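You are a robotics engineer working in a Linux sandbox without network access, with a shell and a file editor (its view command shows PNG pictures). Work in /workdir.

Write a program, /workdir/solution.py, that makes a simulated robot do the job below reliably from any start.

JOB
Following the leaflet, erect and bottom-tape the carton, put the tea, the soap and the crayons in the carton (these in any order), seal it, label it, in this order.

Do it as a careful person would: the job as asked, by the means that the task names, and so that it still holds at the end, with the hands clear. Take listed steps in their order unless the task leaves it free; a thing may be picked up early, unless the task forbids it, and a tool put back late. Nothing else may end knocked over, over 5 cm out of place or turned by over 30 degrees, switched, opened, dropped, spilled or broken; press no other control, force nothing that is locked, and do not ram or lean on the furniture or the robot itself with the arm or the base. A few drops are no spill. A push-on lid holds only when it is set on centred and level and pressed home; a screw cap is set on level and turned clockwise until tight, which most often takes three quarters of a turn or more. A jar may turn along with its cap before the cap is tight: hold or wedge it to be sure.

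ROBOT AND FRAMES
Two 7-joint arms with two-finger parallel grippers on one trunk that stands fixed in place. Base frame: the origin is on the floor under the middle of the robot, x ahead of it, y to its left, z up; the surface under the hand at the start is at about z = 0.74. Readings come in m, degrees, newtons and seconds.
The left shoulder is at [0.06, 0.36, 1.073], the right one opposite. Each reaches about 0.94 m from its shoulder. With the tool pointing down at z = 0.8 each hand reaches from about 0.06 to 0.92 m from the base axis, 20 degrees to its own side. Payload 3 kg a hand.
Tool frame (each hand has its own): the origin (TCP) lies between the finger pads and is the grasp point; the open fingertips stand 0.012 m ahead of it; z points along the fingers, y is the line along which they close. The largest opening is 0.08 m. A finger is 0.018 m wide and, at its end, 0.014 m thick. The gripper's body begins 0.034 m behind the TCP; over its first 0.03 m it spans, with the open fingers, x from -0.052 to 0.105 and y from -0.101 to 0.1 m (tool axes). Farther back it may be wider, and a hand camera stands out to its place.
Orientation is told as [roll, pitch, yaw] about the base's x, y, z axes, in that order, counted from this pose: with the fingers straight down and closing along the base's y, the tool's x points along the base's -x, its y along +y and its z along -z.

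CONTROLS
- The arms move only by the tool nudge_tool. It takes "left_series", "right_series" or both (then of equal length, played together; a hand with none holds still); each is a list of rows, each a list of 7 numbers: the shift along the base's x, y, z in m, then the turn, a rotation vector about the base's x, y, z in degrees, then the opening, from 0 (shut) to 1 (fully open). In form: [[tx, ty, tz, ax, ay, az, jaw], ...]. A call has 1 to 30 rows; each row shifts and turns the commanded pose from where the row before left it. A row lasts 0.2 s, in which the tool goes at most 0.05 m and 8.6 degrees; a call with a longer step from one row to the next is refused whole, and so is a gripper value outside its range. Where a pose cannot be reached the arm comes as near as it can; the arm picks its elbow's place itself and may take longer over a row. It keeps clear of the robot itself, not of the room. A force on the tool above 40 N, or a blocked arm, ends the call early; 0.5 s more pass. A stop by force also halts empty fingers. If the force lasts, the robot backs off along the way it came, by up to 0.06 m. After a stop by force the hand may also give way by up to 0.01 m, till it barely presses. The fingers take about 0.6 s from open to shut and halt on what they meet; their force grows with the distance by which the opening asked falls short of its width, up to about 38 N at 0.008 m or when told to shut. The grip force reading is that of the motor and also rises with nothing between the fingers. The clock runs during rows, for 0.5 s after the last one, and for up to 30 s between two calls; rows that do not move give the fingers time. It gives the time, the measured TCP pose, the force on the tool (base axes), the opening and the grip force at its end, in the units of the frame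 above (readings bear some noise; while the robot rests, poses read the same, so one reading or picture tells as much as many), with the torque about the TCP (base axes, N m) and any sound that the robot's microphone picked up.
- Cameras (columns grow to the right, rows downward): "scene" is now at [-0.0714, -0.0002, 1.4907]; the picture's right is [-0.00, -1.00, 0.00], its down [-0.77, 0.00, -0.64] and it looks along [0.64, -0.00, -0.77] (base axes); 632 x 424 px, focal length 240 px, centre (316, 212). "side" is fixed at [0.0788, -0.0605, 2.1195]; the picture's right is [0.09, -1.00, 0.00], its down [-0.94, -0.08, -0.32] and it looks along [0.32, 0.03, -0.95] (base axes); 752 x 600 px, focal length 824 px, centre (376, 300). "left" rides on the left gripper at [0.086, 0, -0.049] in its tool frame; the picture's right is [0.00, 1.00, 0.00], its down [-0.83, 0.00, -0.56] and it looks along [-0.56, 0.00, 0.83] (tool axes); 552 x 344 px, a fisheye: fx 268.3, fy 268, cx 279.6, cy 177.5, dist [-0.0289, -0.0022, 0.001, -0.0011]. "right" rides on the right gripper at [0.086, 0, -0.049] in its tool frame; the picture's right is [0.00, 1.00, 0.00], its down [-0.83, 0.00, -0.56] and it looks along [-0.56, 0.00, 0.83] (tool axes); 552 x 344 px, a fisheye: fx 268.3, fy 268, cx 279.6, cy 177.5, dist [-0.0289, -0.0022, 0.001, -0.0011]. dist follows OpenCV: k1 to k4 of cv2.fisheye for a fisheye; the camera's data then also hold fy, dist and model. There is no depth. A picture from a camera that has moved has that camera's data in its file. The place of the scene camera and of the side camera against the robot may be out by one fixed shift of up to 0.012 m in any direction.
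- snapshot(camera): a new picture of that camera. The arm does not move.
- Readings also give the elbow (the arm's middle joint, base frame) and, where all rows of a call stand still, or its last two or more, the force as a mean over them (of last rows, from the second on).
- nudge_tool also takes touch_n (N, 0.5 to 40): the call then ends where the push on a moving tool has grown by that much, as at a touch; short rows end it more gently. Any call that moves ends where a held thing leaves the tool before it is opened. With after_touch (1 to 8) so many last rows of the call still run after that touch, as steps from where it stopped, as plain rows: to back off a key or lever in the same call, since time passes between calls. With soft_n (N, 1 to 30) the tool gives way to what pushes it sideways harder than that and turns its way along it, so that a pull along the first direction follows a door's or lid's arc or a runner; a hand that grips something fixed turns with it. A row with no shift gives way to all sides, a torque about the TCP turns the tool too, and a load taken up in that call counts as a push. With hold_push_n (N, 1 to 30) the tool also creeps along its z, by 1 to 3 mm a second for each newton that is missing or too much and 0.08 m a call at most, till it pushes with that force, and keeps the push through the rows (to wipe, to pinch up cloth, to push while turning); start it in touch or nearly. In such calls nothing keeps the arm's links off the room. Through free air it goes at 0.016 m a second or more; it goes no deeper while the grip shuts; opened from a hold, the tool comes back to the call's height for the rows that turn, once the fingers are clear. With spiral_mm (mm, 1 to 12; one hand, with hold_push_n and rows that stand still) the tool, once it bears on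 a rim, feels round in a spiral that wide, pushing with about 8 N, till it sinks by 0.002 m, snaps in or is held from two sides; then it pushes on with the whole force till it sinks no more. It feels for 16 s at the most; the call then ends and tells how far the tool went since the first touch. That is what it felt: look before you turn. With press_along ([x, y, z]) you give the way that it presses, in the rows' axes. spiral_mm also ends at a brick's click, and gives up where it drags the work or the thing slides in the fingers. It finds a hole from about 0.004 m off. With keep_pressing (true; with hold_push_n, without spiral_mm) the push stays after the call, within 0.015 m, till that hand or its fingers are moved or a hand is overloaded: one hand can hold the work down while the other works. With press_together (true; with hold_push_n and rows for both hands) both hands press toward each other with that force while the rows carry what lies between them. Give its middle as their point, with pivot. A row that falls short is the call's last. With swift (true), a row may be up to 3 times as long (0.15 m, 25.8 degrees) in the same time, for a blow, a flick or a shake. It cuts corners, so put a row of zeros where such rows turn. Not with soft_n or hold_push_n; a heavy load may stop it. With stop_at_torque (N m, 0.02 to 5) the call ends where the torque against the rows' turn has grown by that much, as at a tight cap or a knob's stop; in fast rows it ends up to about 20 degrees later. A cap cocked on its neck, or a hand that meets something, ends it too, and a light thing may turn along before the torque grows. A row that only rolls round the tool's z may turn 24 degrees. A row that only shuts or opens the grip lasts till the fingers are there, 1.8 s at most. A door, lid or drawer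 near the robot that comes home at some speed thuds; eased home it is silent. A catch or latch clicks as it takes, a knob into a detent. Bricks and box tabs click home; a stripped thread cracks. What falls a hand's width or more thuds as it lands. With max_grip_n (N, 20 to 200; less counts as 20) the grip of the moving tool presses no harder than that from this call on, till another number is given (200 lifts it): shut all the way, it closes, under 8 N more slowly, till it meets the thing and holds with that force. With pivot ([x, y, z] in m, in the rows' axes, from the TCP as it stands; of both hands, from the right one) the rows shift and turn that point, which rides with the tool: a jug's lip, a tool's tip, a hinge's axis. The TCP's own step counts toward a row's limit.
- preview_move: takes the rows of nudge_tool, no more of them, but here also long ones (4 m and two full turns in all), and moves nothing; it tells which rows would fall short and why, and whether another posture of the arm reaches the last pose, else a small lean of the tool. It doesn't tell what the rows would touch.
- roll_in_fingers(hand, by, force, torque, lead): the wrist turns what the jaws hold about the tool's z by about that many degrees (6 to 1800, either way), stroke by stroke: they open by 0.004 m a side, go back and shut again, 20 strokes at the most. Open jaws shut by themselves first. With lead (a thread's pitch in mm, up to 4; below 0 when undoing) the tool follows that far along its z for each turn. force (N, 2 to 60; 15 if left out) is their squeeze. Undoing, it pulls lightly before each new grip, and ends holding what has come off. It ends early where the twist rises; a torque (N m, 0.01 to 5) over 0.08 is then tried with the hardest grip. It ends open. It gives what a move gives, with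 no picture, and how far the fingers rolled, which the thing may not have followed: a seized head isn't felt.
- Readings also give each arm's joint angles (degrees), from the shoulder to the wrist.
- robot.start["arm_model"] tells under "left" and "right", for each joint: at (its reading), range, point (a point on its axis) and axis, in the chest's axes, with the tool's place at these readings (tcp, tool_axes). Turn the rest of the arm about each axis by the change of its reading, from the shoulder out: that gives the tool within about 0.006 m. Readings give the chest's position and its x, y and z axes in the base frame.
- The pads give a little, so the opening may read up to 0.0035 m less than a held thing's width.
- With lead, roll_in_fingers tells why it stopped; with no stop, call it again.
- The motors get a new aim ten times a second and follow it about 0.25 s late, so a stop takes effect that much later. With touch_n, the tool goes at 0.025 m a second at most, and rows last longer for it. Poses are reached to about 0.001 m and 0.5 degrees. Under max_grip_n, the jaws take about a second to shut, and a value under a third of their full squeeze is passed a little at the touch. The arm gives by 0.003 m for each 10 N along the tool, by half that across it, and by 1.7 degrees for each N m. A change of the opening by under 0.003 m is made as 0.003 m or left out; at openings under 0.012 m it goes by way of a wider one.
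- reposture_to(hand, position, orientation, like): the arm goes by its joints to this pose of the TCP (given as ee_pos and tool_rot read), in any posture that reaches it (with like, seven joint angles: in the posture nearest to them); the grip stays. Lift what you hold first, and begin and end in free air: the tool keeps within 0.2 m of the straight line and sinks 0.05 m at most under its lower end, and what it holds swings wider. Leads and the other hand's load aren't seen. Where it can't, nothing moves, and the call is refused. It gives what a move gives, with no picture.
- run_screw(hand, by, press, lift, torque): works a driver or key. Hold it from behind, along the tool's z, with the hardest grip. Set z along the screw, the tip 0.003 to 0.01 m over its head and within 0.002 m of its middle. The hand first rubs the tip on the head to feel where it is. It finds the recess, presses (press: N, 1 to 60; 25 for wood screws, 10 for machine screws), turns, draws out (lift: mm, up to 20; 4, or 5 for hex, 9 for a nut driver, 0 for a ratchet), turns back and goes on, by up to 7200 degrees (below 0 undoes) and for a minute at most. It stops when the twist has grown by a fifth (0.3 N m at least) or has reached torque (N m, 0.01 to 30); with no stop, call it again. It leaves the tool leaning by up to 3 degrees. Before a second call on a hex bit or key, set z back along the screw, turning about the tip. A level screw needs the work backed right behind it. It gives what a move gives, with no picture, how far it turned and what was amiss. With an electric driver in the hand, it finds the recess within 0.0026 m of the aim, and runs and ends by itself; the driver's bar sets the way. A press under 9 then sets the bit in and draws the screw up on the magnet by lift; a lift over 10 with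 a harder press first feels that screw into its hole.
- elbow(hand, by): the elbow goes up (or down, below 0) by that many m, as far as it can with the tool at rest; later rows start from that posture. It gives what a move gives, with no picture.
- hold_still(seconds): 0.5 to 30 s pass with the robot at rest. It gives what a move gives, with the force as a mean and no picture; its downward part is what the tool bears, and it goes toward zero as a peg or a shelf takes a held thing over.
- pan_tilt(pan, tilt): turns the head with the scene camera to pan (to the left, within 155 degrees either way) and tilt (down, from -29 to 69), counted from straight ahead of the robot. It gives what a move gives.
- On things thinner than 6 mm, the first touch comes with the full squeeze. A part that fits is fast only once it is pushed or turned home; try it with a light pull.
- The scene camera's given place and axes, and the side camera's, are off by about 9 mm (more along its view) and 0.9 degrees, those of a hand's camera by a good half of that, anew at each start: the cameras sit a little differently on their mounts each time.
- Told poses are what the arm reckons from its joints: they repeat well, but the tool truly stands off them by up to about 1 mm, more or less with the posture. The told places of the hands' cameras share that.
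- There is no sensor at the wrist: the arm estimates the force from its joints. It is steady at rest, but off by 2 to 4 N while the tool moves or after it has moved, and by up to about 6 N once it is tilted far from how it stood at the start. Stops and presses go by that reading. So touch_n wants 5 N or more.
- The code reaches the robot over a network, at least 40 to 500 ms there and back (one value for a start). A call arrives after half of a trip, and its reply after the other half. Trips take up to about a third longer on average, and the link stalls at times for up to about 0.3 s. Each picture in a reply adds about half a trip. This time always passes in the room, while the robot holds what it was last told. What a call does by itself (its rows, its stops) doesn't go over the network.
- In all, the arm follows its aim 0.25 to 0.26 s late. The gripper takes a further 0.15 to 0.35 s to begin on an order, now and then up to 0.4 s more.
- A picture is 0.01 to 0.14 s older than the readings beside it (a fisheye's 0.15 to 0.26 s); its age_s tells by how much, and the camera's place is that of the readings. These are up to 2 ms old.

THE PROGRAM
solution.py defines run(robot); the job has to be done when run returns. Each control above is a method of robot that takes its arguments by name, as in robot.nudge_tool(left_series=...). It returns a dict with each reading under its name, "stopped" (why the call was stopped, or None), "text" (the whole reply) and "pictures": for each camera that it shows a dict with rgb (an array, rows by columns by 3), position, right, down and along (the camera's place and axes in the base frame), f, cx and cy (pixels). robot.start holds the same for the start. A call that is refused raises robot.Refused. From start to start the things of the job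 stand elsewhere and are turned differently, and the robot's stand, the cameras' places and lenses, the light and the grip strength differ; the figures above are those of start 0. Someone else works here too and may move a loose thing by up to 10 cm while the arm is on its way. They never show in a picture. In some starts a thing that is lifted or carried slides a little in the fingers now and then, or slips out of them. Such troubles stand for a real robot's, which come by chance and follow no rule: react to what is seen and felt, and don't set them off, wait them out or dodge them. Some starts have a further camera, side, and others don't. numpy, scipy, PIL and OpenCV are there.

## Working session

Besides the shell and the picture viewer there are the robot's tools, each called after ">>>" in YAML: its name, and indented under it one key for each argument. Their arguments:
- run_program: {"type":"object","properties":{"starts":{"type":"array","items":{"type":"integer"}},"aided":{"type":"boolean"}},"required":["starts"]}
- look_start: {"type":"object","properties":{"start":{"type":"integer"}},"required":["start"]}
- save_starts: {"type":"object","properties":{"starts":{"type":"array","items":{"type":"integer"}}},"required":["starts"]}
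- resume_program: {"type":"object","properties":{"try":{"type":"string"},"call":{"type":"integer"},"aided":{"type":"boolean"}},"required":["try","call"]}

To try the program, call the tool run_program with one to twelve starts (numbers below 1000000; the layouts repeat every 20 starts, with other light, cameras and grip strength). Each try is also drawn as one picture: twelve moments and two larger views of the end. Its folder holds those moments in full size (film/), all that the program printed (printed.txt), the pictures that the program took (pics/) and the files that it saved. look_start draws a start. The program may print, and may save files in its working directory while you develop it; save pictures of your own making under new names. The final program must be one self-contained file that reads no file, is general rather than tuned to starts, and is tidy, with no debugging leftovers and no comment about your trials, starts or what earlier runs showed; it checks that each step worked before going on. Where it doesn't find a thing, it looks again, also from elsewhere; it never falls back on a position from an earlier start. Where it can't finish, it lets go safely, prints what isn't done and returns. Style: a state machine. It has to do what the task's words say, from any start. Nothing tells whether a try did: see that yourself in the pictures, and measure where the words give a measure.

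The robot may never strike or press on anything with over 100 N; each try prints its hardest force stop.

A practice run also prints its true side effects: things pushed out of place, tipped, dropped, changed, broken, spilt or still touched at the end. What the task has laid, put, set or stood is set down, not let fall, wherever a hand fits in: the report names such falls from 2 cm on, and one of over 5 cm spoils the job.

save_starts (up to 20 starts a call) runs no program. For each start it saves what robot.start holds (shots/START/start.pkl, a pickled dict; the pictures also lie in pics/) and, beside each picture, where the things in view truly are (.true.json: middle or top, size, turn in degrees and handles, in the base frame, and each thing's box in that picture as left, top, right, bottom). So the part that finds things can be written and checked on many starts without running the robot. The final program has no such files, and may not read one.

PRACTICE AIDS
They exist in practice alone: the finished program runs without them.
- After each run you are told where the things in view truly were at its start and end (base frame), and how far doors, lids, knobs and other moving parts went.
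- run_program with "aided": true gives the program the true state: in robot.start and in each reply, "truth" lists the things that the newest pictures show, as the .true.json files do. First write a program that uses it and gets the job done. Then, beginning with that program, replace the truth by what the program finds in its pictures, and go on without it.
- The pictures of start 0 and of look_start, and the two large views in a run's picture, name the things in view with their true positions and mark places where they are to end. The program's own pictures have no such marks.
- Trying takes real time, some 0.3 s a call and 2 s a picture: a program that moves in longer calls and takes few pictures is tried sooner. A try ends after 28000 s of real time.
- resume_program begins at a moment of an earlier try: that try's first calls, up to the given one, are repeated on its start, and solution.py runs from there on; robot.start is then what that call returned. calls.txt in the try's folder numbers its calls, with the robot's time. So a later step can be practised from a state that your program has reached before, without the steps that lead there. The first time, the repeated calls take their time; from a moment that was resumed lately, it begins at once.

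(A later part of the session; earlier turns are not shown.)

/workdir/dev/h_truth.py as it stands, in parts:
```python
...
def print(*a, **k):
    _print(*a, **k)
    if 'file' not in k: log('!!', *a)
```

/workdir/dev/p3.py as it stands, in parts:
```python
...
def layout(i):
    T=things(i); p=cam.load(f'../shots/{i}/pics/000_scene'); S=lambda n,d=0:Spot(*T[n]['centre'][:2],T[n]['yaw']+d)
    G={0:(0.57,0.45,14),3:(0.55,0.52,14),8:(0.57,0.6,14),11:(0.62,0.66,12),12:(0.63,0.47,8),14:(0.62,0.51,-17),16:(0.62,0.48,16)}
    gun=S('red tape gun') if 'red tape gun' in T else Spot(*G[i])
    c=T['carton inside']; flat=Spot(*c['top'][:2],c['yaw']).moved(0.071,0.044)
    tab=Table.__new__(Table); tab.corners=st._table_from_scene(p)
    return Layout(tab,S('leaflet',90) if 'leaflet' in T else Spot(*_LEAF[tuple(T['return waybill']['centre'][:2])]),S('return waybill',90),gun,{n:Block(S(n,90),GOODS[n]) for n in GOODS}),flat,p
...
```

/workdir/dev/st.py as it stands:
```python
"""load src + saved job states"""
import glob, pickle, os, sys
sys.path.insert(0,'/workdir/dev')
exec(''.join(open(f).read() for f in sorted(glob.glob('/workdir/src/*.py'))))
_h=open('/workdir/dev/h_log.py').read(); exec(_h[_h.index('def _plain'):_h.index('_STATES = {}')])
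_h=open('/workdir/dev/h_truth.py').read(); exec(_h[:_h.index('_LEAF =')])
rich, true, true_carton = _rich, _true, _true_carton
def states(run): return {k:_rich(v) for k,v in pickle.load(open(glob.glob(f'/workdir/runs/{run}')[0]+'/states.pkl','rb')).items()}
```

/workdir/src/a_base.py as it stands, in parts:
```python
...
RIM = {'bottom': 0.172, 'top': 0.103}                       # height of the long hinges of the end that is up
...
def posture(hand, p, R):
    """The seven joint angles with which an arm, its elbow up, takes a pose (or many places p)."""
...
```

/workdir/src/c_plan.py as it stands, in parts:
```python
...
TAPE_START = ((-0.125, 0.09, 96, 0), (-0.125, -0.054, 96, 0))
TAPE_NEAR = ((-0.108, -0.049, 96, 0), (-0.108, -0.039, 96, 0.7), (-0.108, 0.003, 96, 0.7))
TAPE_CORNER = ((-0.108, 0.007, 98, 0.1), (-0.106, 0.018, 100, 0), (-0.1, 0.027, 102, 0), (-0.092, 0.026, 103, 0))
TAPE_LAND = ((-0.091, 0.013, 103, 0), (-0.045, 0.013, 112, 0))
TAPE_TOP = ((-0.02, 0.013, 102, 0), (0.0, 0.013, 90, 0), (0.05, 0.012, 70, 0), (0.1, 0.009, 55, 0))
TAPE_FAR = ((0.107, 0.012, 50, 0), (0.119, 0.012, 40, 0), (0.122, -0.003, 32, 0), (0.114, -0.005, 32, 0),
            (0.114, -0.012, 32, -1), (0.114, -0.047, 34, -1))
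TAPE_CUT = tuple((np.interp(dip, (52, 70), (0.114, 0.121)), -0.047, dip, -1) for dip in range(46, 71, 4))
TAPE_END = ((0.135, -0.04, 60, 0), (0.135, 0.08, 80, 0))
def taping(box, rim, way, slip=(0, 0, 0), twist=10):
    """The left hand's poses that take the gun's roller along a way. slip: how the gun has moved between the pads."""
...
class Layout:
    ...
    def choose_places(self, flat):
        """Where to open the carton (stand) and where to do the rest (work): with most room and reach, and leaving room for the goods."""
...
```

View /tmp/a.png

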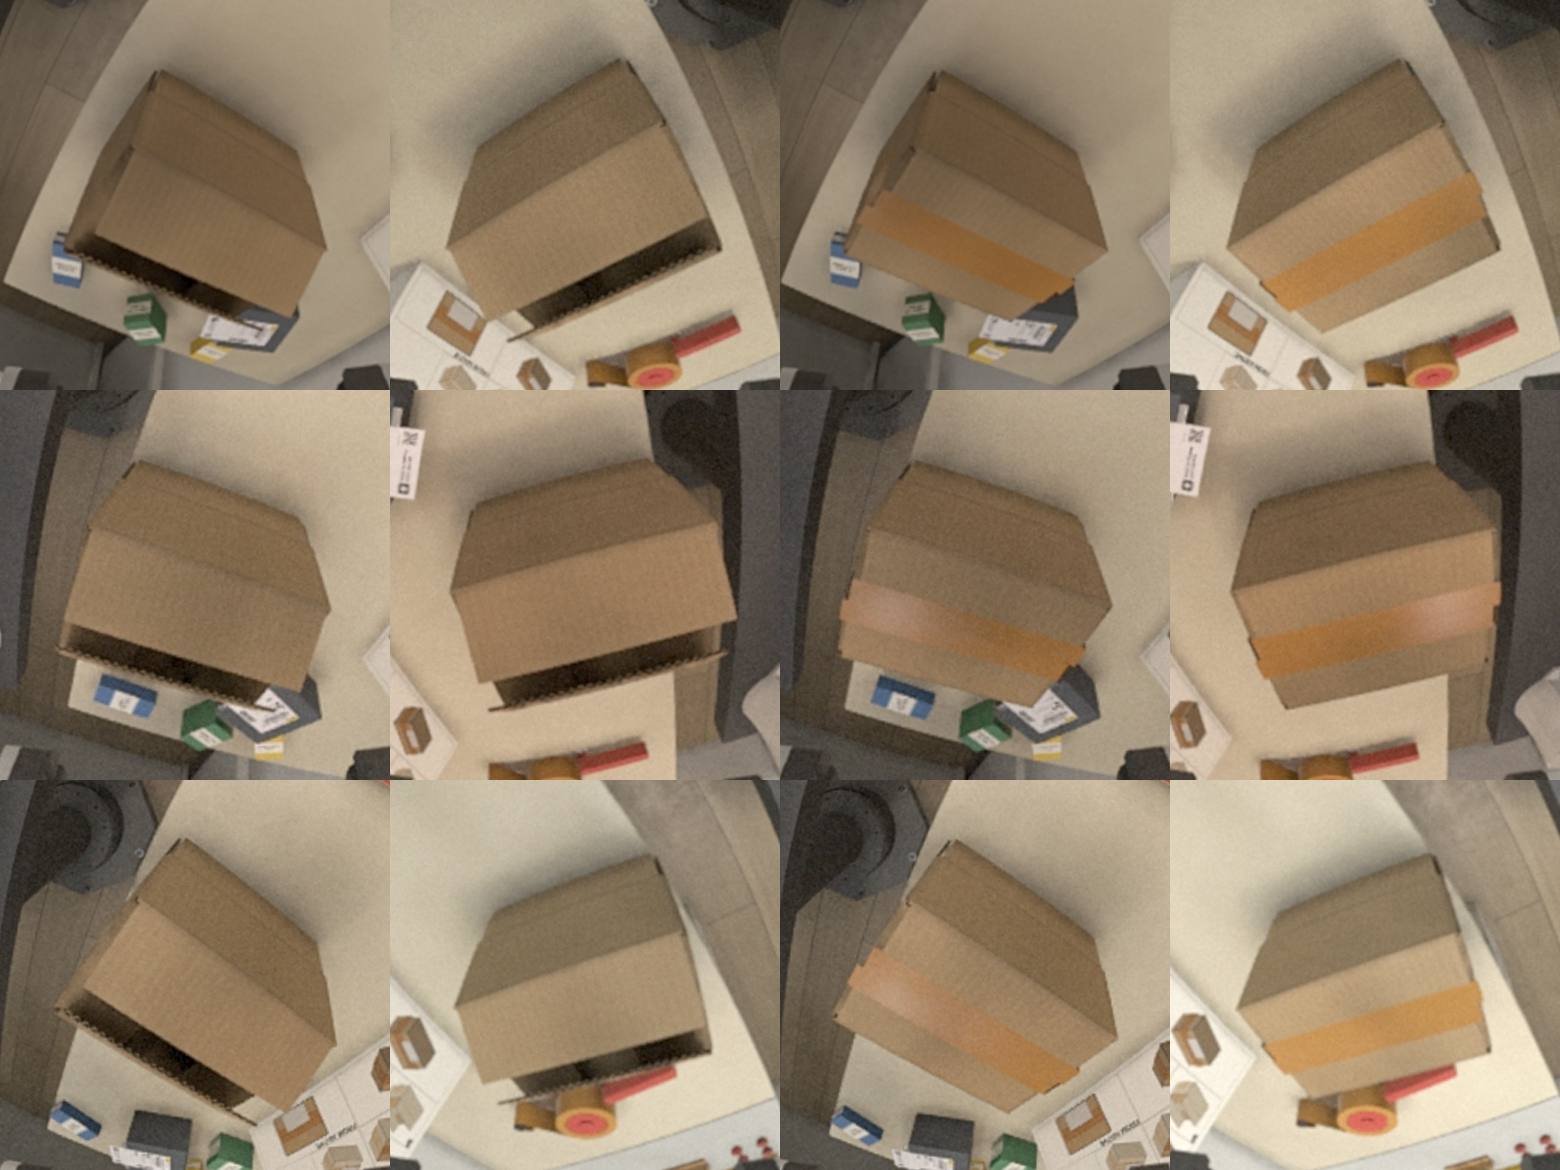

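```bash
cd /workdir && grep -h 'out of reach' runs/070_start*/log.txt runs/068*/log.txt | cut -c1-260 | head -20; cat dev/p3.py; sed -n 282,300p src/c_plan.py
```

```text
198 take_gun+5 elbow t454 L F0,1,-3 w21.8 q-65,16,50,112,72,95,-182 R F1,0,-1 w79.8 q23,-30,0,142,10,64,-40 left hand out of reach, approached as far as the arm can: row 1 
268 take_gun+5 elbow t609 L F-1,0,-3 w21.8 q-64,16,50,112,72,95,-182 R F0,0,-2 w80.1 q22,-30,0,141,10,65,-41 left hand out of reach, approached as far as the arm can: row 1 
339 take_gun+5 elbow t767 L F-1,1,-1 w21.8 q-65,16,50,112,72,95,-182 R F0,0,-2 w79.8 q22,-30,0,142,10,64,-41 left hand out of reach, approached as far as the arm can: row 1 
411 take_gun+5 elbow t925 L F0,0,-3 w21.8 q-66,16,52,112,71,94,-182 R F-1,0,-2 w80.1 q22,-30,0,141,10,65,-41 left hand out of reach, approached as far as the arm can: row 1 
481 take_gun+5 elbow t1083 L F-1,0,-4 w21.8 q-65,16,50,112,72,94,-181 R F0,-1,-1 w79.8 q22,-30,0,141,10,65,-41 left hand out of reach, approached as far as the arm can: row 1 
550 take_gun+5 elbow t1239 L F-2,0,-4 w21.8 q-63,15,47,112,72,95,-182 R F0,-2,-2 w79.6 q22,-30,0,141,10,64,-41 left hand out of reach, approached as far as the arm can: row 1 
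620 take_gun+5 elbow t1394 L F-1,1,-2 w21.8 q-62,15,47,112,73,96,-182 R F1,-1,-1 w79.6 q21,-31,0,142,10,64,-41 left hand out of reach, approached as far as the arm can: row 1 
690 take_gun+5 elbow t1551 L F0,0,-3 w21.8 q-58,14,42,112,74,97,-182 R F0,0,-3 w80.1 q21,-30,0,142,10,64,-41 left hand out of reach, approached as far as the arm can: row 1 
759 take_gun+5 elbow t1706 L F-1,0,-2 w21.8 q-59,14,43,112,73,97,-182 R F1,0,-1 w80.1 q22,-30,0,142,10,64,-41 left hand out of reach, approached as far as the arm can: row 1 
218 take_gun+5 elbow t420 L F-1,-2,-4 w21.8 q-63,16,48,111,71,96,-181 R F1,0,2 w79.2 q22,-31,0,141,9,71,-57 left hand out of reach, approached as far as the arm can: row 1 
226 snapshots+3 elbow t431 L F0,-2,-3 w21.8 q33,-43,1,165,111,60,-137 R F1,2,3 w79.2 q50,-91,8,168,11,49,-2 right hand out of reach, approached as far as the arm can: row 1 
290 take_gun+5 elbow t556 L F0,-1,-4 w21.8 q-66,17,52,111,71,94,-181 R F0,0,0 w79.9 q22,-32,0,142,9,72,-60 left hand out of reach, approached as far as the arm can: row 1 
298 snapshots+3 elbow t568 L F-1,-2,-4 w21.8 q35,-44,0,165,112,58,-137 R F1,0,3 w79.9 q61,-91,3,168,-4,49,9 right hand out of reach, approached as far as the arm can: row 1 
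362 take_gun+5 elbow t693 L F0,-1,-4 w21.8 q-72,17,58,113,70,91,-181 R F0,0,0 w79.8 q21,-32,0,142,9,72,-60 left hand out of reach, approached as far as the arm can: row 1 
370 snapshots+3 elbow t705 L F0,-1,-4 w21.8 q36,-44,1,166,114,57,-138 R F2,3,5 w79.8 q59,-92,4,168,0,50,7 right hand out of reach, approached as far as the arm can: row 1 
435 take_gun+5 elbow t830 L F-1,-2,-5 w21.8 q-68,16,53,112,71,93,-181 R F0,0,0 w79.2 q22,-32,0,142,9,72,-60 left hand out of reach, approached as far as the arm can: row 1 
443 snapshots+3 elbow t842 L F0,-2,-4 w21.8 q35,-45,1,166,114,57,-138 R F2,0,2 w79.2 q59,-92,4,168,-1,50,6 right hand out of reach, approached as far as the arm can: row 1 
508 take_gun+5 elbow t969 L F0,-2,-4 w21.8 q-72,18,59,112,70,91,-181 R F-1,0,1 w79.9 q22,-32,0,142,9,72,-60 left hand out of reach, approached as far as the arm can: row 1 
516 snapshots+3 elbow t980 L F-1,-2,-4 w21.8 q36,-45,1,166,114,56,-138 R F0,0,3 w79.9 q59,-92,4,168,-1,49,7 right hand out of reach, approached as far as the arm can: row 1 
580 take_gun+5 elbow t1105 L F-1,-2,-4 w21.8 q-73,17,58,113,71,91,-181 R F0,1,1 w79.7 q22,-32,0,142,9,72,-59 left hand out of reach, approached as far as the arm can: row 1 
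import sys,time; from st import *; from truth import things, start; import cam
_h=open('h_truth.py').read(); exec([l for l in _h.splitlines() if l.startswith('_LEAF')][0]); import st
def layout(i):
    T=things(i); p=cam.load(f'../shots/{i}/pics/000_scene'); S=lambda n,d=0:Spot(*T[n]['centre'][:2],T[n]['yaw']+d)
    G={0:(0.57,0.45,14),3:(0.55,0.52,14),8:(0.57,0.6,14),11:(0.62,0.66,12),12:(0.63,0.47,8),14:(0.62,0.51,-17),16:(0.62,0.48,16)}
    gun=S('red tape gun') if 'red tape gun' in T else Spot(*G[i])
    c=T['carton inside']; flat=Spot(*c['top'][:2],c['yaw']).moved(0.071,0.044)
    tab=Table.__new__(Table); tab.corners=st._table_from_scene(p)
    return Layout(tab,S('leaflet',90) if 'leaflet' in T else Spot(*_LEAF[tuple(T['return waybill']['centre'][:2])]),S('return waybill',90),gun,{n:Block(S(n,90),GOODS[n]) for n in GOODS}),flat,p
if __name__=="__main__":
  st.LW=float(os.environ.get("LW",1))
  ims=[]
  for i in [int(a) for a in sys.argv[1:]] or range(20):
    L,flat,p=layout(i); t=time.time(); L.choose_places(flat); t=time.time()-t
    res=0.004; im=cam.ortho(p,[0,0,0.74],[0,-1,0],[1,0,0],(-0.75,0.55),(0.2,1.05),res,0).copy(); px=lambda q:(int((0.75-q[1])/res),int((1.05-q[0])/res))
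    poly=lambda P,c:cv2.polylines(im,[np.array([px(q) for q in P])],True,c,1); rect=lambda s,l,w,c:poly([s(a*l/2,n*w/2) for a,n in((1,1),(1,-1),(-1,-1),(-1,1))],c)
    poly(L.table.corners,(0,255,0)); rect(L.work,0.207,0.147,(0,0,255)); rect(L.stand,0.243,0.344,(0,160,255)); rect(L.leaflet.spot,0.193,0.42,(255,0,0)); mv=L.in_the_way(); gr=[]; rooms=[]
    for n in mv:
        s=L.free_place(n)
        if isinstance(s,tuple): rooms.append(round(s[1]*1000)); s=s[0]
        L.goods[n].spot=s; rect(s,*GOODS[n][:2],(255,0,255))
    still=L.in_the_way()
    for n in list(GOODS): gr.append(round(1000*L.best_grip(n,[PACKING[n]])[2])); del L.goods[n]
    print(i,L.work,'stand',L.stand.origin[:2].round(2),[n[0] for n in mv],rooms,still,gr,L.labelling_place(L.work),f'{t:.1f}s')
    cv2.putText(im,str(i),(3,205),0,0.6,(255,255,0),2); ims.append(im)
  cam.show(ims,5)
        """Where to open the carton (stand) and where to do the rest (work): with most room and reach, and leaving room for the goods."""
        places = self.places()
        distance = np.linalg.norm((places - flat.origin)[:, :2], axis=1)
        headings = np.arange(-45, 6, 5)
        work_costs, work_swept = zip(*[self.work_costs(places, heading) for heading in headings])
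        work_costs = np.array(work_costs) + 2 * distance ** 2 + 0.002 * abs(headings)[:, None]
        stand_costs, stand_swept = self.stand_costs(places, flat)
        for _ in range(8):
            turned, work = np.unravel_index(work_costs.argmin(), work_costs.shape)
            work = places[work]
            stand = places[np.argmin(stand_costs + 0.2 * distance + 0.4 * np.linalg.norm(places - work, axis=1))]
            self.work, self.stand = Spot(*work[:2], headings[turned]), Spot(*stand[:2], 0)
            slide = [sheet(flat.toward(Spot(*stand[:2], flat.heading), share), *FLAT) for share in (0, 0.5)]
            slide += [sheet(self.stand.moved(by=50).toward(self.work, share), 0.24, 0.18) for share in (0, 0.5, 1)]
            self.swept = np.vstack([work_swept[turned] + (*work, 0), stand_swept + (*stand, 0)] + slide)
            if self.room_for_goods():
                return
            work_costs[:, places[:, 1] < work[1] + 0.03] += 3
            stand_costs[places[:, 1] < stand[1] + 0.03] += 1
```

```bash
cd /workdir && for s in 41 46 51; do echo $s; grep -h 'roll+1.*out of reach' runs/070_start$s/log.txt | sed 's/left hand out of reach, approached as far as the arm can://' | cut -c1-200 | head -5; done; Q=1 bash L 070_start41 218 240 | cut -c1-130; cd dev; cat > p5.py <<'E'
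from p3 import *
np.set_printoptions(linewidth=200,suppress=True,precision=0)
for i in range(20):
    L,flat,p=layout(i); L.choose_places(flat); b=L.work
    Q=np.array([posture('left',p.p,p.R) for rim in RIM.values() for p in taping(b,rim,TAPE_START+TAPE_NEAR+TAPE_CORNER+TAPE_LAND+TAPE_TOP+TAPE_FAR+TAPE_CUT+TAPE_END,twist=20)])
    print(i,b,Q.min(0),Q.max(0),Q[:,3].argmax())
E
OMP_NUM_THREADS=1 python p5.py
```

```text
41
46
295 roll+1 nudge t588 L F-3,-2,-6 w22.1 q-24,-37,10,173,67,116,-150  row 11 (row 11: the arm would meet the robot's body; short by 0.008 m and 0.0 degrees) 
421 roll+1 nudge t824 L F-4,-2,-6 w22.1 q-25,-42,9,173,68,118,-145  row 11 (row 11: the arm would meet the robot's body; short by 0.024 m and 0.0 degrees) 
476 roll+1 nudge t923 L F-4,-1,-5 w22.1 q-26,-40,12,173,68,118,-148  row 11 (row 11: the arm would meet the robot's body; short by 0.017 m and 0.0 degrees) 
600 roll+1 nudge t1157 L F-4,-1,-5 w22.1 q-27,-43,14,173,70,120,-146  row 11 (row 11: the arm would meet the robot's body; short by 0.024 m and 0.0 degrees) 
654 roll+1 nudge t1258 L F-2,-2,-6 w22.1 q-26,-42,13,173,69,119,-146  row 11 (row 11: the arm would meet the robot's body; short by 0.023 m and 0.0 degrees) 
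51
375 roll+1 nudge t699 L F-4,1,-4 w22.0 q-36,-48,-1,172,63,123,-137  row 9 (row 9: the arm would meet the robot's body; short by 0.024 m and 0.0 degrees) 
430 roll+1 nudge t792 L F-3,2,-3 w22.0 q-31,-43,-4,173,61,117,-142  row 10 (row 10: the arm would meet the robot's body; short by 0.018 m and 0.0 degrees) 
486 roll+1 nudge t887 L F-4,1,-2 w22.0 q-32,-37,0,173,61,115,-148  row 11 (row 11: the arm would meet the robot's body; short by 0.017 m and 0.0 degrees) 
613 roll+1 nudge t1112 L F-3,0,-4 w22.0 q-39,-48,6,173,69,123,-138  row 9 (row 9: the arm would meet the robot's body; short by 0.015 m and 0.0 degrees) 
699 roll+1 nudge t1254 L F-4,2,-3 w22.0 q-39,-48,7,173,69,123,-139  row 9 (row 9: the arm would meet the robot's body; short by 0.012 m and 0.0 degrees) 
/workdir/runs/070_start41
218 take_gun+5 elbow t420 L F-1,-2,-4 w21.8 q-63,16,48,111,71,96,-181 R F1,0,2 w79.2 q22,-31,0,141,9,71,-57 left hand out of reach
219 take_gun+5 repos t422 L F-1,-2,-4 w21.8 q-19,11,0,111,80,105,-183 R F0,1,1 w79.2 q22,-31,0,141,9,71,-57 
220 take_gun+6 repos t424 L F0,-2,-4 w21.8 q33,-43,0,165,111,61,-137 R F0,1,0 w79.2 q22,-31,0,141,9,71,-57 
== tape @220
221 snapshots+4 hold_ t425 L F0,-2,-5 w21.8 q33,-43,0,165,110,60,-137 R F0,1,0 w79.2 q22,-31,0,141,9,71,-57 
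   see carton  374 -65 1.2 87 88 88 52 50  err -1.6 0.0 0.1 -0.6 -0.6 -0.6 -0.1 -2.8 (0.94, 0.61, 28864, True)
223 snapshots+3 reposture_to REFUSED it found no way there; nothing moved
224 snapshots+3 reposture_to REFUSED it found no way there; nothing moved
225 snapshots+3 t429 R F1,0,5 w79.2 q30,-96,17,166,37,58,-22 
226 snapshots+3 elbow t431 L F0,-2,-3 w21.8 q33,-43,1,165,111,60,-137 R F1,2,3 w79.2 q50,-91,8,168,11,49,-2 right hand out of reac
227 snapshots+3 repos t432 L F0,-1,-3 w21.8 q33,-43,1,165,111,60,-137 R F2,0,4 w79.2 q60,-90,3,168,-3,49,7 
228 snapshots+3 t433 R F2,0,4 w79.2 q60,-90,3,168,-3,49,7 
229 snapshots+4 hold_ t434 L F0,-1,-3 w21.8 q33,-43,1,165,111,60,-137 R F2,0,4 w79.2 q60,-90,3,168,-3,49,7 
   see slip  0.2 2.0 0.5  err -1.8 1.1 0.9 (0.84, 0.61, 6036, True)
231 tape+11 repos t438 L F-1,-1,-3 w21.8 q33,-43,1,165,111,60,-137 R F0,0,0 w79.2 q29,-4,-1,124,28,74,-124 
232 tape+11 t439 R F1,2,2 w72.2 q29,1,-1,130,30,64,-129 
233 tape+12 t441 R F0,0,8 w72.1 q29,6,0,132,33,57,-133 
234 tape+12 t442 R F0,2,13 w71.8 q29,7,0,132,33,57,-133 
235 tape+12 t443 R F-3,2,20 w71.8 q29,7,0,132,33,57,-133 
236 tape+12 t444 R F-4,2,23 w71.8 q29,7,0,132,33,57,-133 
237 roll+1 t447 L F-1,-1,-5 w21.8 q37,-20,28,168,153,66,-164 
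238 roll+1 t451 L F-9,-1,-3 w24.1 q37,-30,27,166,147,59,-161 heard: rip, rip 
239 roll+1 t453 L F-1,-1,-4 w21.8 q39,-32,25,165,147,56,-158 
240 tape+18 t454 L F-1,-2,-4 w21.8 q39,-32,25,165,147,57,-158 
0 (0.490, -0.030) heading 0.0 [  17.  -32.    0.   82.  100.   56. -184.] [ 44.  53.   0. 161. 127.  80. -52.] 1
1 (0.390, -0.060) heading 0.0 [  22.  -39.    0.  104.  106.   40. -189.] [ 65.  40.   0. 167. 146.  78. -61.] 1
2 (0.460, 0.240) heading -10.0 [ -33.  -38.    0.   88.   55.   99. -185.] [ -5.  49.   0. 166.  80. 124. -54.] 1
3 (0.490, 0.120) heading -15.0 [  -6.  -35.    0.   73.   73.   95. -181.] [  7.  57.   0. 164.  86. 107. -48.] 30
4 (0.490, 0.210) heading -10.0 [ -23.  -36.    0.   80.   63.   97. -183.] [ -2.  54.   0. 164.  83. 117. -50.] 1
5 (0.510, 0.140) heading -10.0 [  -6.  -36.    0.   73.   77.   94. -181.] [  4.  57.   0. 164.  87. 103. -47.] 30
6 (0.440, 0.130) heading -20.0 [ -13.  -40.    0.   85.   64.   97. -183.] [  9.  51.   0. 167.  83. 117. -52.] 1
7 (0.450, -0.060) heading 0.0 [  20.  -32.    0.   90.  103.   48. -186.] [ 54.  48.   0. 162. 137.  78. -55.] 1
8 (0.470, 0.230) heading -10.0 [ -30.  -38.    0.   85.   58.   98. -184.] [ -4.  50.   0. 165.  81. 122. -53.] 1
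9 (0.440, -0.030) heading 5.0 [  17.  -37.    0.  100.  106.   42. -189.] [ 57.  42.   0. 166. 144.  78. -59.] 1
10 (0.540, 0.050) heading 5.0 [   8.  -34.    0.   78.   98.   62. -183.] [ 30.  54.   0. 163. 119.  82. -50.] 1
11 (0.450, 0.250) heading -10.0 [ -36.  -39.    0.   90.   52.   99. -185.] [ -6.  48.   0. 167.  80. 127. -55.] 1
12 (0.530, 0.040) heading 5.0 [   9.  -35.    0.   81.   98.   60. -183.] [ 33.  53.   0. 163. 121.  81. -51.] 1
13 (0.510, 0.150) heading -10.0 [  -9.  -35.    0.   73.   75.   94. -181.] [  3.  57.   0. 164.  86. 105. -48.] 30
14 (0.450, -0.050) heading -10.0 [  22.  -35.    0.   78.   97.   65. -183.] [ 42.  54.   0. 163. 116.  83. -50.] 1
15 (0.410, -0.060) heading 0.0 [  22.  -37.    0.   99.  105.   43. -188.] [ 61.  43.   0. 166. 143.  78. -59.] 1
16 (0.530, 0.040) heading 5.0 [   9.  -35.    0.   81.   98.   60. -183.] [ 33.  53.   0. 163. 121.  81. -51.] 1
17 (0.350, -0.060) heading 0.0 [  24.  -42.    0.  112.  108.   35. -192.] [ 72.  36.   0. 170. 154.  78. -64.] 1
18 (0.440, -0.050) heading 0.0 [  20.  -35.    0.   93.  103.   47. -187.] [ 55.  46.   0. 164. 137.  79. -56.] 1
19 (0.410, 0.290) heading -10.0 [ -48.  -39.    0.   99.   40.  101. -188.] [-10.  43.   0. 167.  76. 136. -59.] 1
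```

```bash
cd /workdir && for s in 46 51 42; do echo $s; grep '^==\|see carton' runs/070_start$s/log.txt | grep -v inspect | awk '/^==/{printf "%s: ", $2} /see/{print $3,$4,$5,$6,"|",$7,$8,$9,$10}' | head -14; done; cd dev; python -c "
from st import *
for s in 46,51,42,41: S=states('070_start%d'%s); print(S[max(S)][0]['layout'].work)"
```

```text
46
survey: make_room: make_room: lay_out: lay_out: stand_up: 408 153 72 38 | 0.0 2.0 2.0 -27
square: 409 155 51 95 | -1.0 0.0 -1.0 -27
place_tube: 418 135 -20 86 | 0.0 0.0 2.0 -28
spread: 419 138 -20 86 | 0.0 0.0 -44 -44
fold_ends: 424 139 -20 87 | 54 -0.5 -44 -44
fold_ends: 418 138 -20 87 | 54 54 -44 -44
fold_sides: 410 136 -20 88 | 88 88 54 53
take_gun: tape: 410 135 -20 88 | 88 88 54 50
return_gun: check_gun: 409 137 -18 88 | 88 88 53 71
take_gun: tape: 409 135 -18 87 | 88 88 53 68
recover: return_gun: check_gun: 409 137 -18 87 | 88 88 53 71
take_gun: tape: 409 136 -18 87 | 88 88 52 68
return_gun: check_gun: 409 140 -18 88 | 88 88 53 71
take_gun: tape: 409 138 -17 87 | 88 88 52 68
51
survey: make_room: make_room: make_room: lay_out: lay_out: stand_up: 448 188 76 39 | -1.0 -0.5 -0.5 -27
square: 447 188 55 94 | 0.0 -2.0 0.0 -27
place_tube: 441 250 -9 86 | -0.5 0.0 -1.5 -18
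spread: 443 255 -10 86 | 0.0 1.5 -40 -42
fold_ends: 445 257 -8.8 88 | 54 -0.5 -40 -42
fold_ends: 440 253 -7.8 88 | 54 53 -40 -42
fold_sides: 434 249 -8.2 88 | 88 88 52 53
take_gun: tape: 434 248 -8.2 88 | 88 88 52 50
return_gun: check_gun: 434 249 -6.0 86 | 88 88 60 63
take_gun: tape: 433 248 -6.2 86 | 88 88 50 64
return_gun: check_gun: 434 252 -3.5 86 | 88 88 60 64
take_gun: tape: 433 252 -3.5 86 | 88 88 50 63
recover: return_gun: check_gun: 437 246 -4.2 86 | 88 88 62 63
take_gun: tape: 437 246 -4.0 86 | 88 88 50 60
42
survey: make_room: make_room: make_room: lay_out: lay_out: stand_up: 457 174 73 40 | 0.0 0.0 0.0 -27
square: 457 176 53 94 | -1.0 3.5 0.0 -28
place_tube: 442 241 -10 86 | -1.0 2.0 -0.5 -26
spread: 442 245 -10 86 | 0.5 1.5 -40 -42
fold_ends: 445 247 -10 87 | 53 0.0 -40 -42
fold_ends: 440 245 -9 87 | 54 54 -40 -42
fold_sides: 430 242 -11 88 | 88 88 51 52
take_gun: tape: 430 241 -11 88 | 88 88 52 51
return_gun: check_gun: 430 241 -10 88 | 88 88 52 72
take_gun: tape: 430 240 -10 88 | 88 88 52 66
return_gun: check_gun: 429 244 -7.0 86 | 88 88 58 72
take_gun: tape: 429 244 -7.0 86 | 88 88 62 66
return_gun: check_gun: 431 244 -6.8 86 | 88 88 60 66
take_gun: tape: 430 243 -6.8 86 | 88 88 51 65
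(0.430, 0.130) heading -20.0
(0.450, 0.250) heading -10.0
(0.450, 0.240) heading -10.0
(0.390, -0.060) heading 0.0
```

```bash
cd /workdir && bash L 070_start44 494 545 | cut -c1-200; bash L 070_start42 497 503 | cut -c1-200;  bash L 070_start51 646 652 | cut -c1-200; ls runs/070_start44 runs/070_start44/film | head -30
```

```text
/workdir/runs/070_start44
494 lift_gun+5 t913 L F1,0,0 w44.0 
495 snapshots+4 hold_ t914 L F1,0,0 w44.0 R F1,1,0 w79.7 
   share gun_in_place red 1.0
497 lift_gun+8 t917 L F0,1,0 w44.0 
498 lift_gun+9 t919 L F0,1,0 w22.1 
499 lift_gun+12 t921 L F1,2,-5 w21.8 
500 take_gun+4 t924 L F2,1,0 w0.0 heard: thud stopped in row 11 (left hand): the held thing left the tool; the commanded pose is now the measured one
!! take_gun: stopped in row 11 (left hand): the held thing left the tool; the commanded pose is now the measured one
== recover @500
501 withdraw+6 t926 L F2,1,-1 w16.0 R F1,1,-1 w79.7 
502 withdraw+7 t926 L F1,0,-1 w16.0 R F1,2,-2 w79.7 
503 withdraw+8 t927 L F1,-1,-1 w16.0 
504 withdraw+8 repos t932 L F1,1,0 w16.0 R F1,3,-2 w79.7 
505 withdraw+8 repos t934 L F1,1,0 w16.0 R F0,3,-2 w79.7 
506 withdraw+8 t935 L F1,1,0 w79.9 R F0,3,-3 w79.7 
== check_gun @506
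507 snapshots+3 repos t936 L F1,-1,0 w79.9 R F1,3,-2 w79.7 
508 snapshots+3 t938 L F0,0,1 w79.9 
509 snapshots+4 hold_ t939 L F0,1,1 w79.9 R F1,2,-2 w79.7 
511 snapshots+3 t941 L F1,1,0 w79.9 
512 snapshots+3 repos t942 L F1,0,1 w79.9 R F0,2,-1 w79.7 
513 snapshots+3 t944 L F1,-1,3 w79.9 
514 snapshots+4 hold_ t945 L F1,0,3 w79.9 R F0,2,-1 w79.7 
   see gun  618 415 52  err 0.6 -1.6 -0.1 (0.82, 0.38, 3610, True) (0.92, 0.7, 10315, True)
== inspect @515
516 snapshots+3 t947 L F0,0,1 w79.9 
517 snapshots+3 repos t949 L F1,0,0 w79.9 R F0,3,-1 w79.7 
518 snapshots+3 repos t951 L F0,0,0 w79.9 R F1,2,-2 w79.7 
519 snapshots+3 t952 L F0,0,0 w79.9 R F1,2,-2 w79.7 
520 snapshots+4 hold_ t953 L F0,0,0 w79.9 R F1,2,-2 w79.7 
   see carton  539 136 -6.0 87 88 88 51 62  ERR -1.1 -0.4 0.2 -0.0 -2.0 -2.0 -39 -28 (0.9, 0.54, 46993, True)
== take_gun @522
523 snapshots+3 repos t958 L F2,0,1 w79.9 R F0,2,-2 w79.7 
524 snapshots+3 t959 L F1,0,1 w79.9 
525 snapshots+4 hold_ t960 L F1,1,0 w79.9 R F1,2,-1 w79.7 
   see gun  617 416 52  err 0.4 -1.3 0.2 (0.9, 0.69, 10253, True)
527 lift_gun+4 t962 L F1,1,1 w79.9 
528 lift_gun+4 repos t966 L F2,0,0 w79.9 R F1,0,-1 w79.7 
529 lift_gun+4 t968 L F0,0,1 w44.0 
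530 lift_gun+5 t969 L F2,-1,1 w44.0 
531 snapshots+4 hold_ t970 L F2,0,0 w44.0 R F2,0,0 w79.7 
   share gun_in_place red 1.0
533 lift_gun+8 t973 L F0,0,-1 w44.0 
534 lift_gun+9 t974 L F2,0,-1 w21.8 
535 lift_gun+12 t977 L F1,2,-4 w21.8 
536 take_gun+4 t979 L F0,1,-1 w0.0 stopped in row 8 (left hand): the held thing left the tool; the commanded pose is now the measured one
!! take_gun: stopped in row 8 (left hand): the held thing left the tool; the commanded pose is now the measured one
== recover @536
537 withdraw+6 t980 L F-1,1,0 w16.0 R F2,1,-1 w79.7 
538 withdraw+7 t981 L F0,1,-3 w16.0 R F1,1,-1 w79.7 
539 withdraw+8 t982 L F1,0,-1 w16.0 
540 withdraw+8 repos t986 L F2,1,1 w16.0 R F0,0,-1 w79.7 
541 withdraw+8 repos t988 L F1,0,1 w16.0 R F0,2,-1 w79.7 
542 withdraw+8 t990 L F1,0,1 w79.8 R F0,2,-1 w79.7 
== check_gun @542
543 snapshots+3 repos t992 L F1,0,1 w79.8 R F0,2,0 w79.7 
544 snapshots+3 t993 L F2,0,4 w79.8 
545 snapshots+4 hold_ t994 L F1,1,3 w79.8 R F1,1,1 w79.7 
/workdir/runs/070_start42
498 lift_gun+8 t937 L F0,0,0 w43.9 
499 lift_gun+9 t939 L F1,-1,0 w22.1 
500 lift_gun+12 t942 L F3,0,-4 w22.1 
501 take_gun+4 t944 L F1,1,0 w0.0 heard: thud stopped in row 10 (left hand): the held thing left the tool; the commanded pose is now the measured one
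!! take_gun: stopped in row 10 (left hand): the held thing left the tool; the commanded pose is now the measured one
== recover @501
502 withdraw+6 t945 L F2,1,0 w16.1 R F-1,2,0 w80.0 
503 withdraw+7 t946 L F2,0,-1 w16.1 R F0,1,0 w80.0 
/workdir/runs/070_start51
646 snapshots+4 hold_ t1169 L F-1,0,1 w44.0 R F-2,1,2 w79.5 
   share gun_in_place red 1.0
648 lift_gun+8 t1171 L F-2,2,1 w44.0 
649 lift_gun+9 t1173 L F-4,0,3 w22.0 
650 lift_gun+12 t1175 L F-3,-1,-1 w0.0 stopped in row 9 (left hand): the held thing left the tool; the commanded pose is now the measured one
!! take_gun: stopped in row 9 (left hand): the held thing left the tool; the commanded pose is now the measured one
== recover @650
651 withdraw+6 t1176 L F-4,0,0 w16.0 R F-2,-1,1 w79.5 
652 withdraw+7 t1178 L F-3,-1,0 w16.0 R F0,0,0 w79.5 
runs/070_start44:
calls.txt
film
film.png
log.txt
pics
printed.txt
rec.pkl
solution.py
states.pkl

runs/070_start44/film:
00_0s.png
01_64s.png
02_101s.png
03_146s.png
04_207s.png
05_286s.png
06_397s.png
07_549s.png
08_754s.png
09_886s.png
10_1038s.png
11_1190s.png
```

```bash
cd /workdir && for d in runs/070* runs/068*; do echo $d $(grep 'see slip' $d/log.txt | awk '{printf "(%s %s %s) ", $3,$4,$5}'); done
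```

```text
runs/070_start40 (2.3 0.5 -0.1) (2.8 -0.4 0.0) (2.1 -0.5 -0.2) (1.4 0.3 -0.1) (0.9 -0.9 0.2) (2.5 0.0 -0.9) (1.9 0.4 -0.1) (1.1 0.0 0.2) (1.3 -0.1 0.6)
runs/070_start41 (0.2 2.0 0.5) (1.0 0.4 -0.4) (-0.2 2.0 0.8) (0.8 0.6 -0.2) (0.6 1.0 0.5) (1.6 0.0 -0.1) (0.3 1.5 1.2) (1.0 0.8 0.3) (0.4 0.8 0.0)
runs/070_start42 (0.4 3.5 0.2) (0.2 1.0 -0.4) (1.2 0.0 -0.8) (0.0 1.0 -0.6)
runs/070_start44 (0.6 0.0 -0.4) (4.9 22 37) (0.5 0.0 0.0)
runs/070_start46 (0.0 1.0 0.8) (1.8 1.0 0.5) (1.2 1.0 1.0) (1.7 2.1 1.8) (1.0 1.9 1.6) (0.5 1.1 1.0) (0.2 1.8 1.6) (-0.1 1.4 1.6) (0.9 -1.0 0.8)
runs/070_start51 (0.5 1.5 0.1) (1.1 1.5 -0.5) (1.5 0.5 -0.6) (1.4 0.1 -0.9) (0.6 1.0 -0.5) (0.8 0.0 -0.2) (1.0 1.2 -0.4) (1.0 0.2 -0.8)
runs/068_start40 (2.8 0.0 0.0) (1.6 0.1 0.3) (4.6 0.2 0.1) (2.2 -0.1 0.1) (-12 -0.6 0.1) (3.8 0.0 -0.2) (4.0 0.1 0.0) (3.8 1.5 0.2) (2.8 0.1 0.3)
runs/068_start41 (-13 0.2 1.2) (2.4 0.0 0.2) (3.7 0.3 0.1) (3.4 0.9 0.1) (0.9 0.0 0.0) (2.9 0.2 0.0) (3.6 0.0 0.1) (3.6 0.8 -0.2) (2.4 0.4 0.9)
runs/068_start44
runs/068_start51
```

```bash
cd /workdir && python -c "
from PIL import Image
import glob
fs=sorted(glob.glob('runs/070_start44/pics/*_left.png'),key=lambda f:int(f.split('/')[-1].split('_')[0]))
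print([f.split('/')[-1][:-9] for f in fs])
"; sed -n '496,502p;534,548p' runs/070_start44/calls.txt | cut -c1-120; ls runs/070_start44/film
```

```text
['000', '007', '014', '021', '028', '129', '152', '173', '200', '215', '230', '244', '260', '275', '297', '302', '309', '366', '373', '378', '384', '435', '441', '453', '460', '465', '471', '530', '536', '541', '547', '562', '567', '573', '578', '584', '599', '604', '610', '616', '622', '628', '639', '644', '650', '656', '662', '668', '678', '684', '690', '696', '702', '708', '718', '723', '730', '736', '742', '748']
496 914.6 s snapshot
497 916.9 s nudge_tool
498 918.6 s nudge_tool
499 921.4 s nudge_tool
500 924.3 s nudge_tool
501 925.5 s nudge_tool
502 926.3 s nudge_tool
534 974.3 s nudge_tool
535 977.1 s nudge_tool
536 979.2 s nudge_tool
537 980.4 s nudge_tool
538 981.1 s nudge_tool
539 982.3 s nudge_tool
540 986.4 s reposture_to
541 988.2 s reposture_to
542 989.8 s nudge_tool
543 992.1 s reposture_to
544 993.3 s nudge_tool
545 994.4 s hold_still
546 994.7 s snapshot
547 996.4 s nudge_tool
548 998.8 s reposture_to
00_0s.png
01_64s.png
02_101s.png
03_146s.png
04_207s.png
05_286s.png
06_397s.png
07_549s.png
08_754s.png
09_886s.png
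10_1038s.png
11_1190s.png
```

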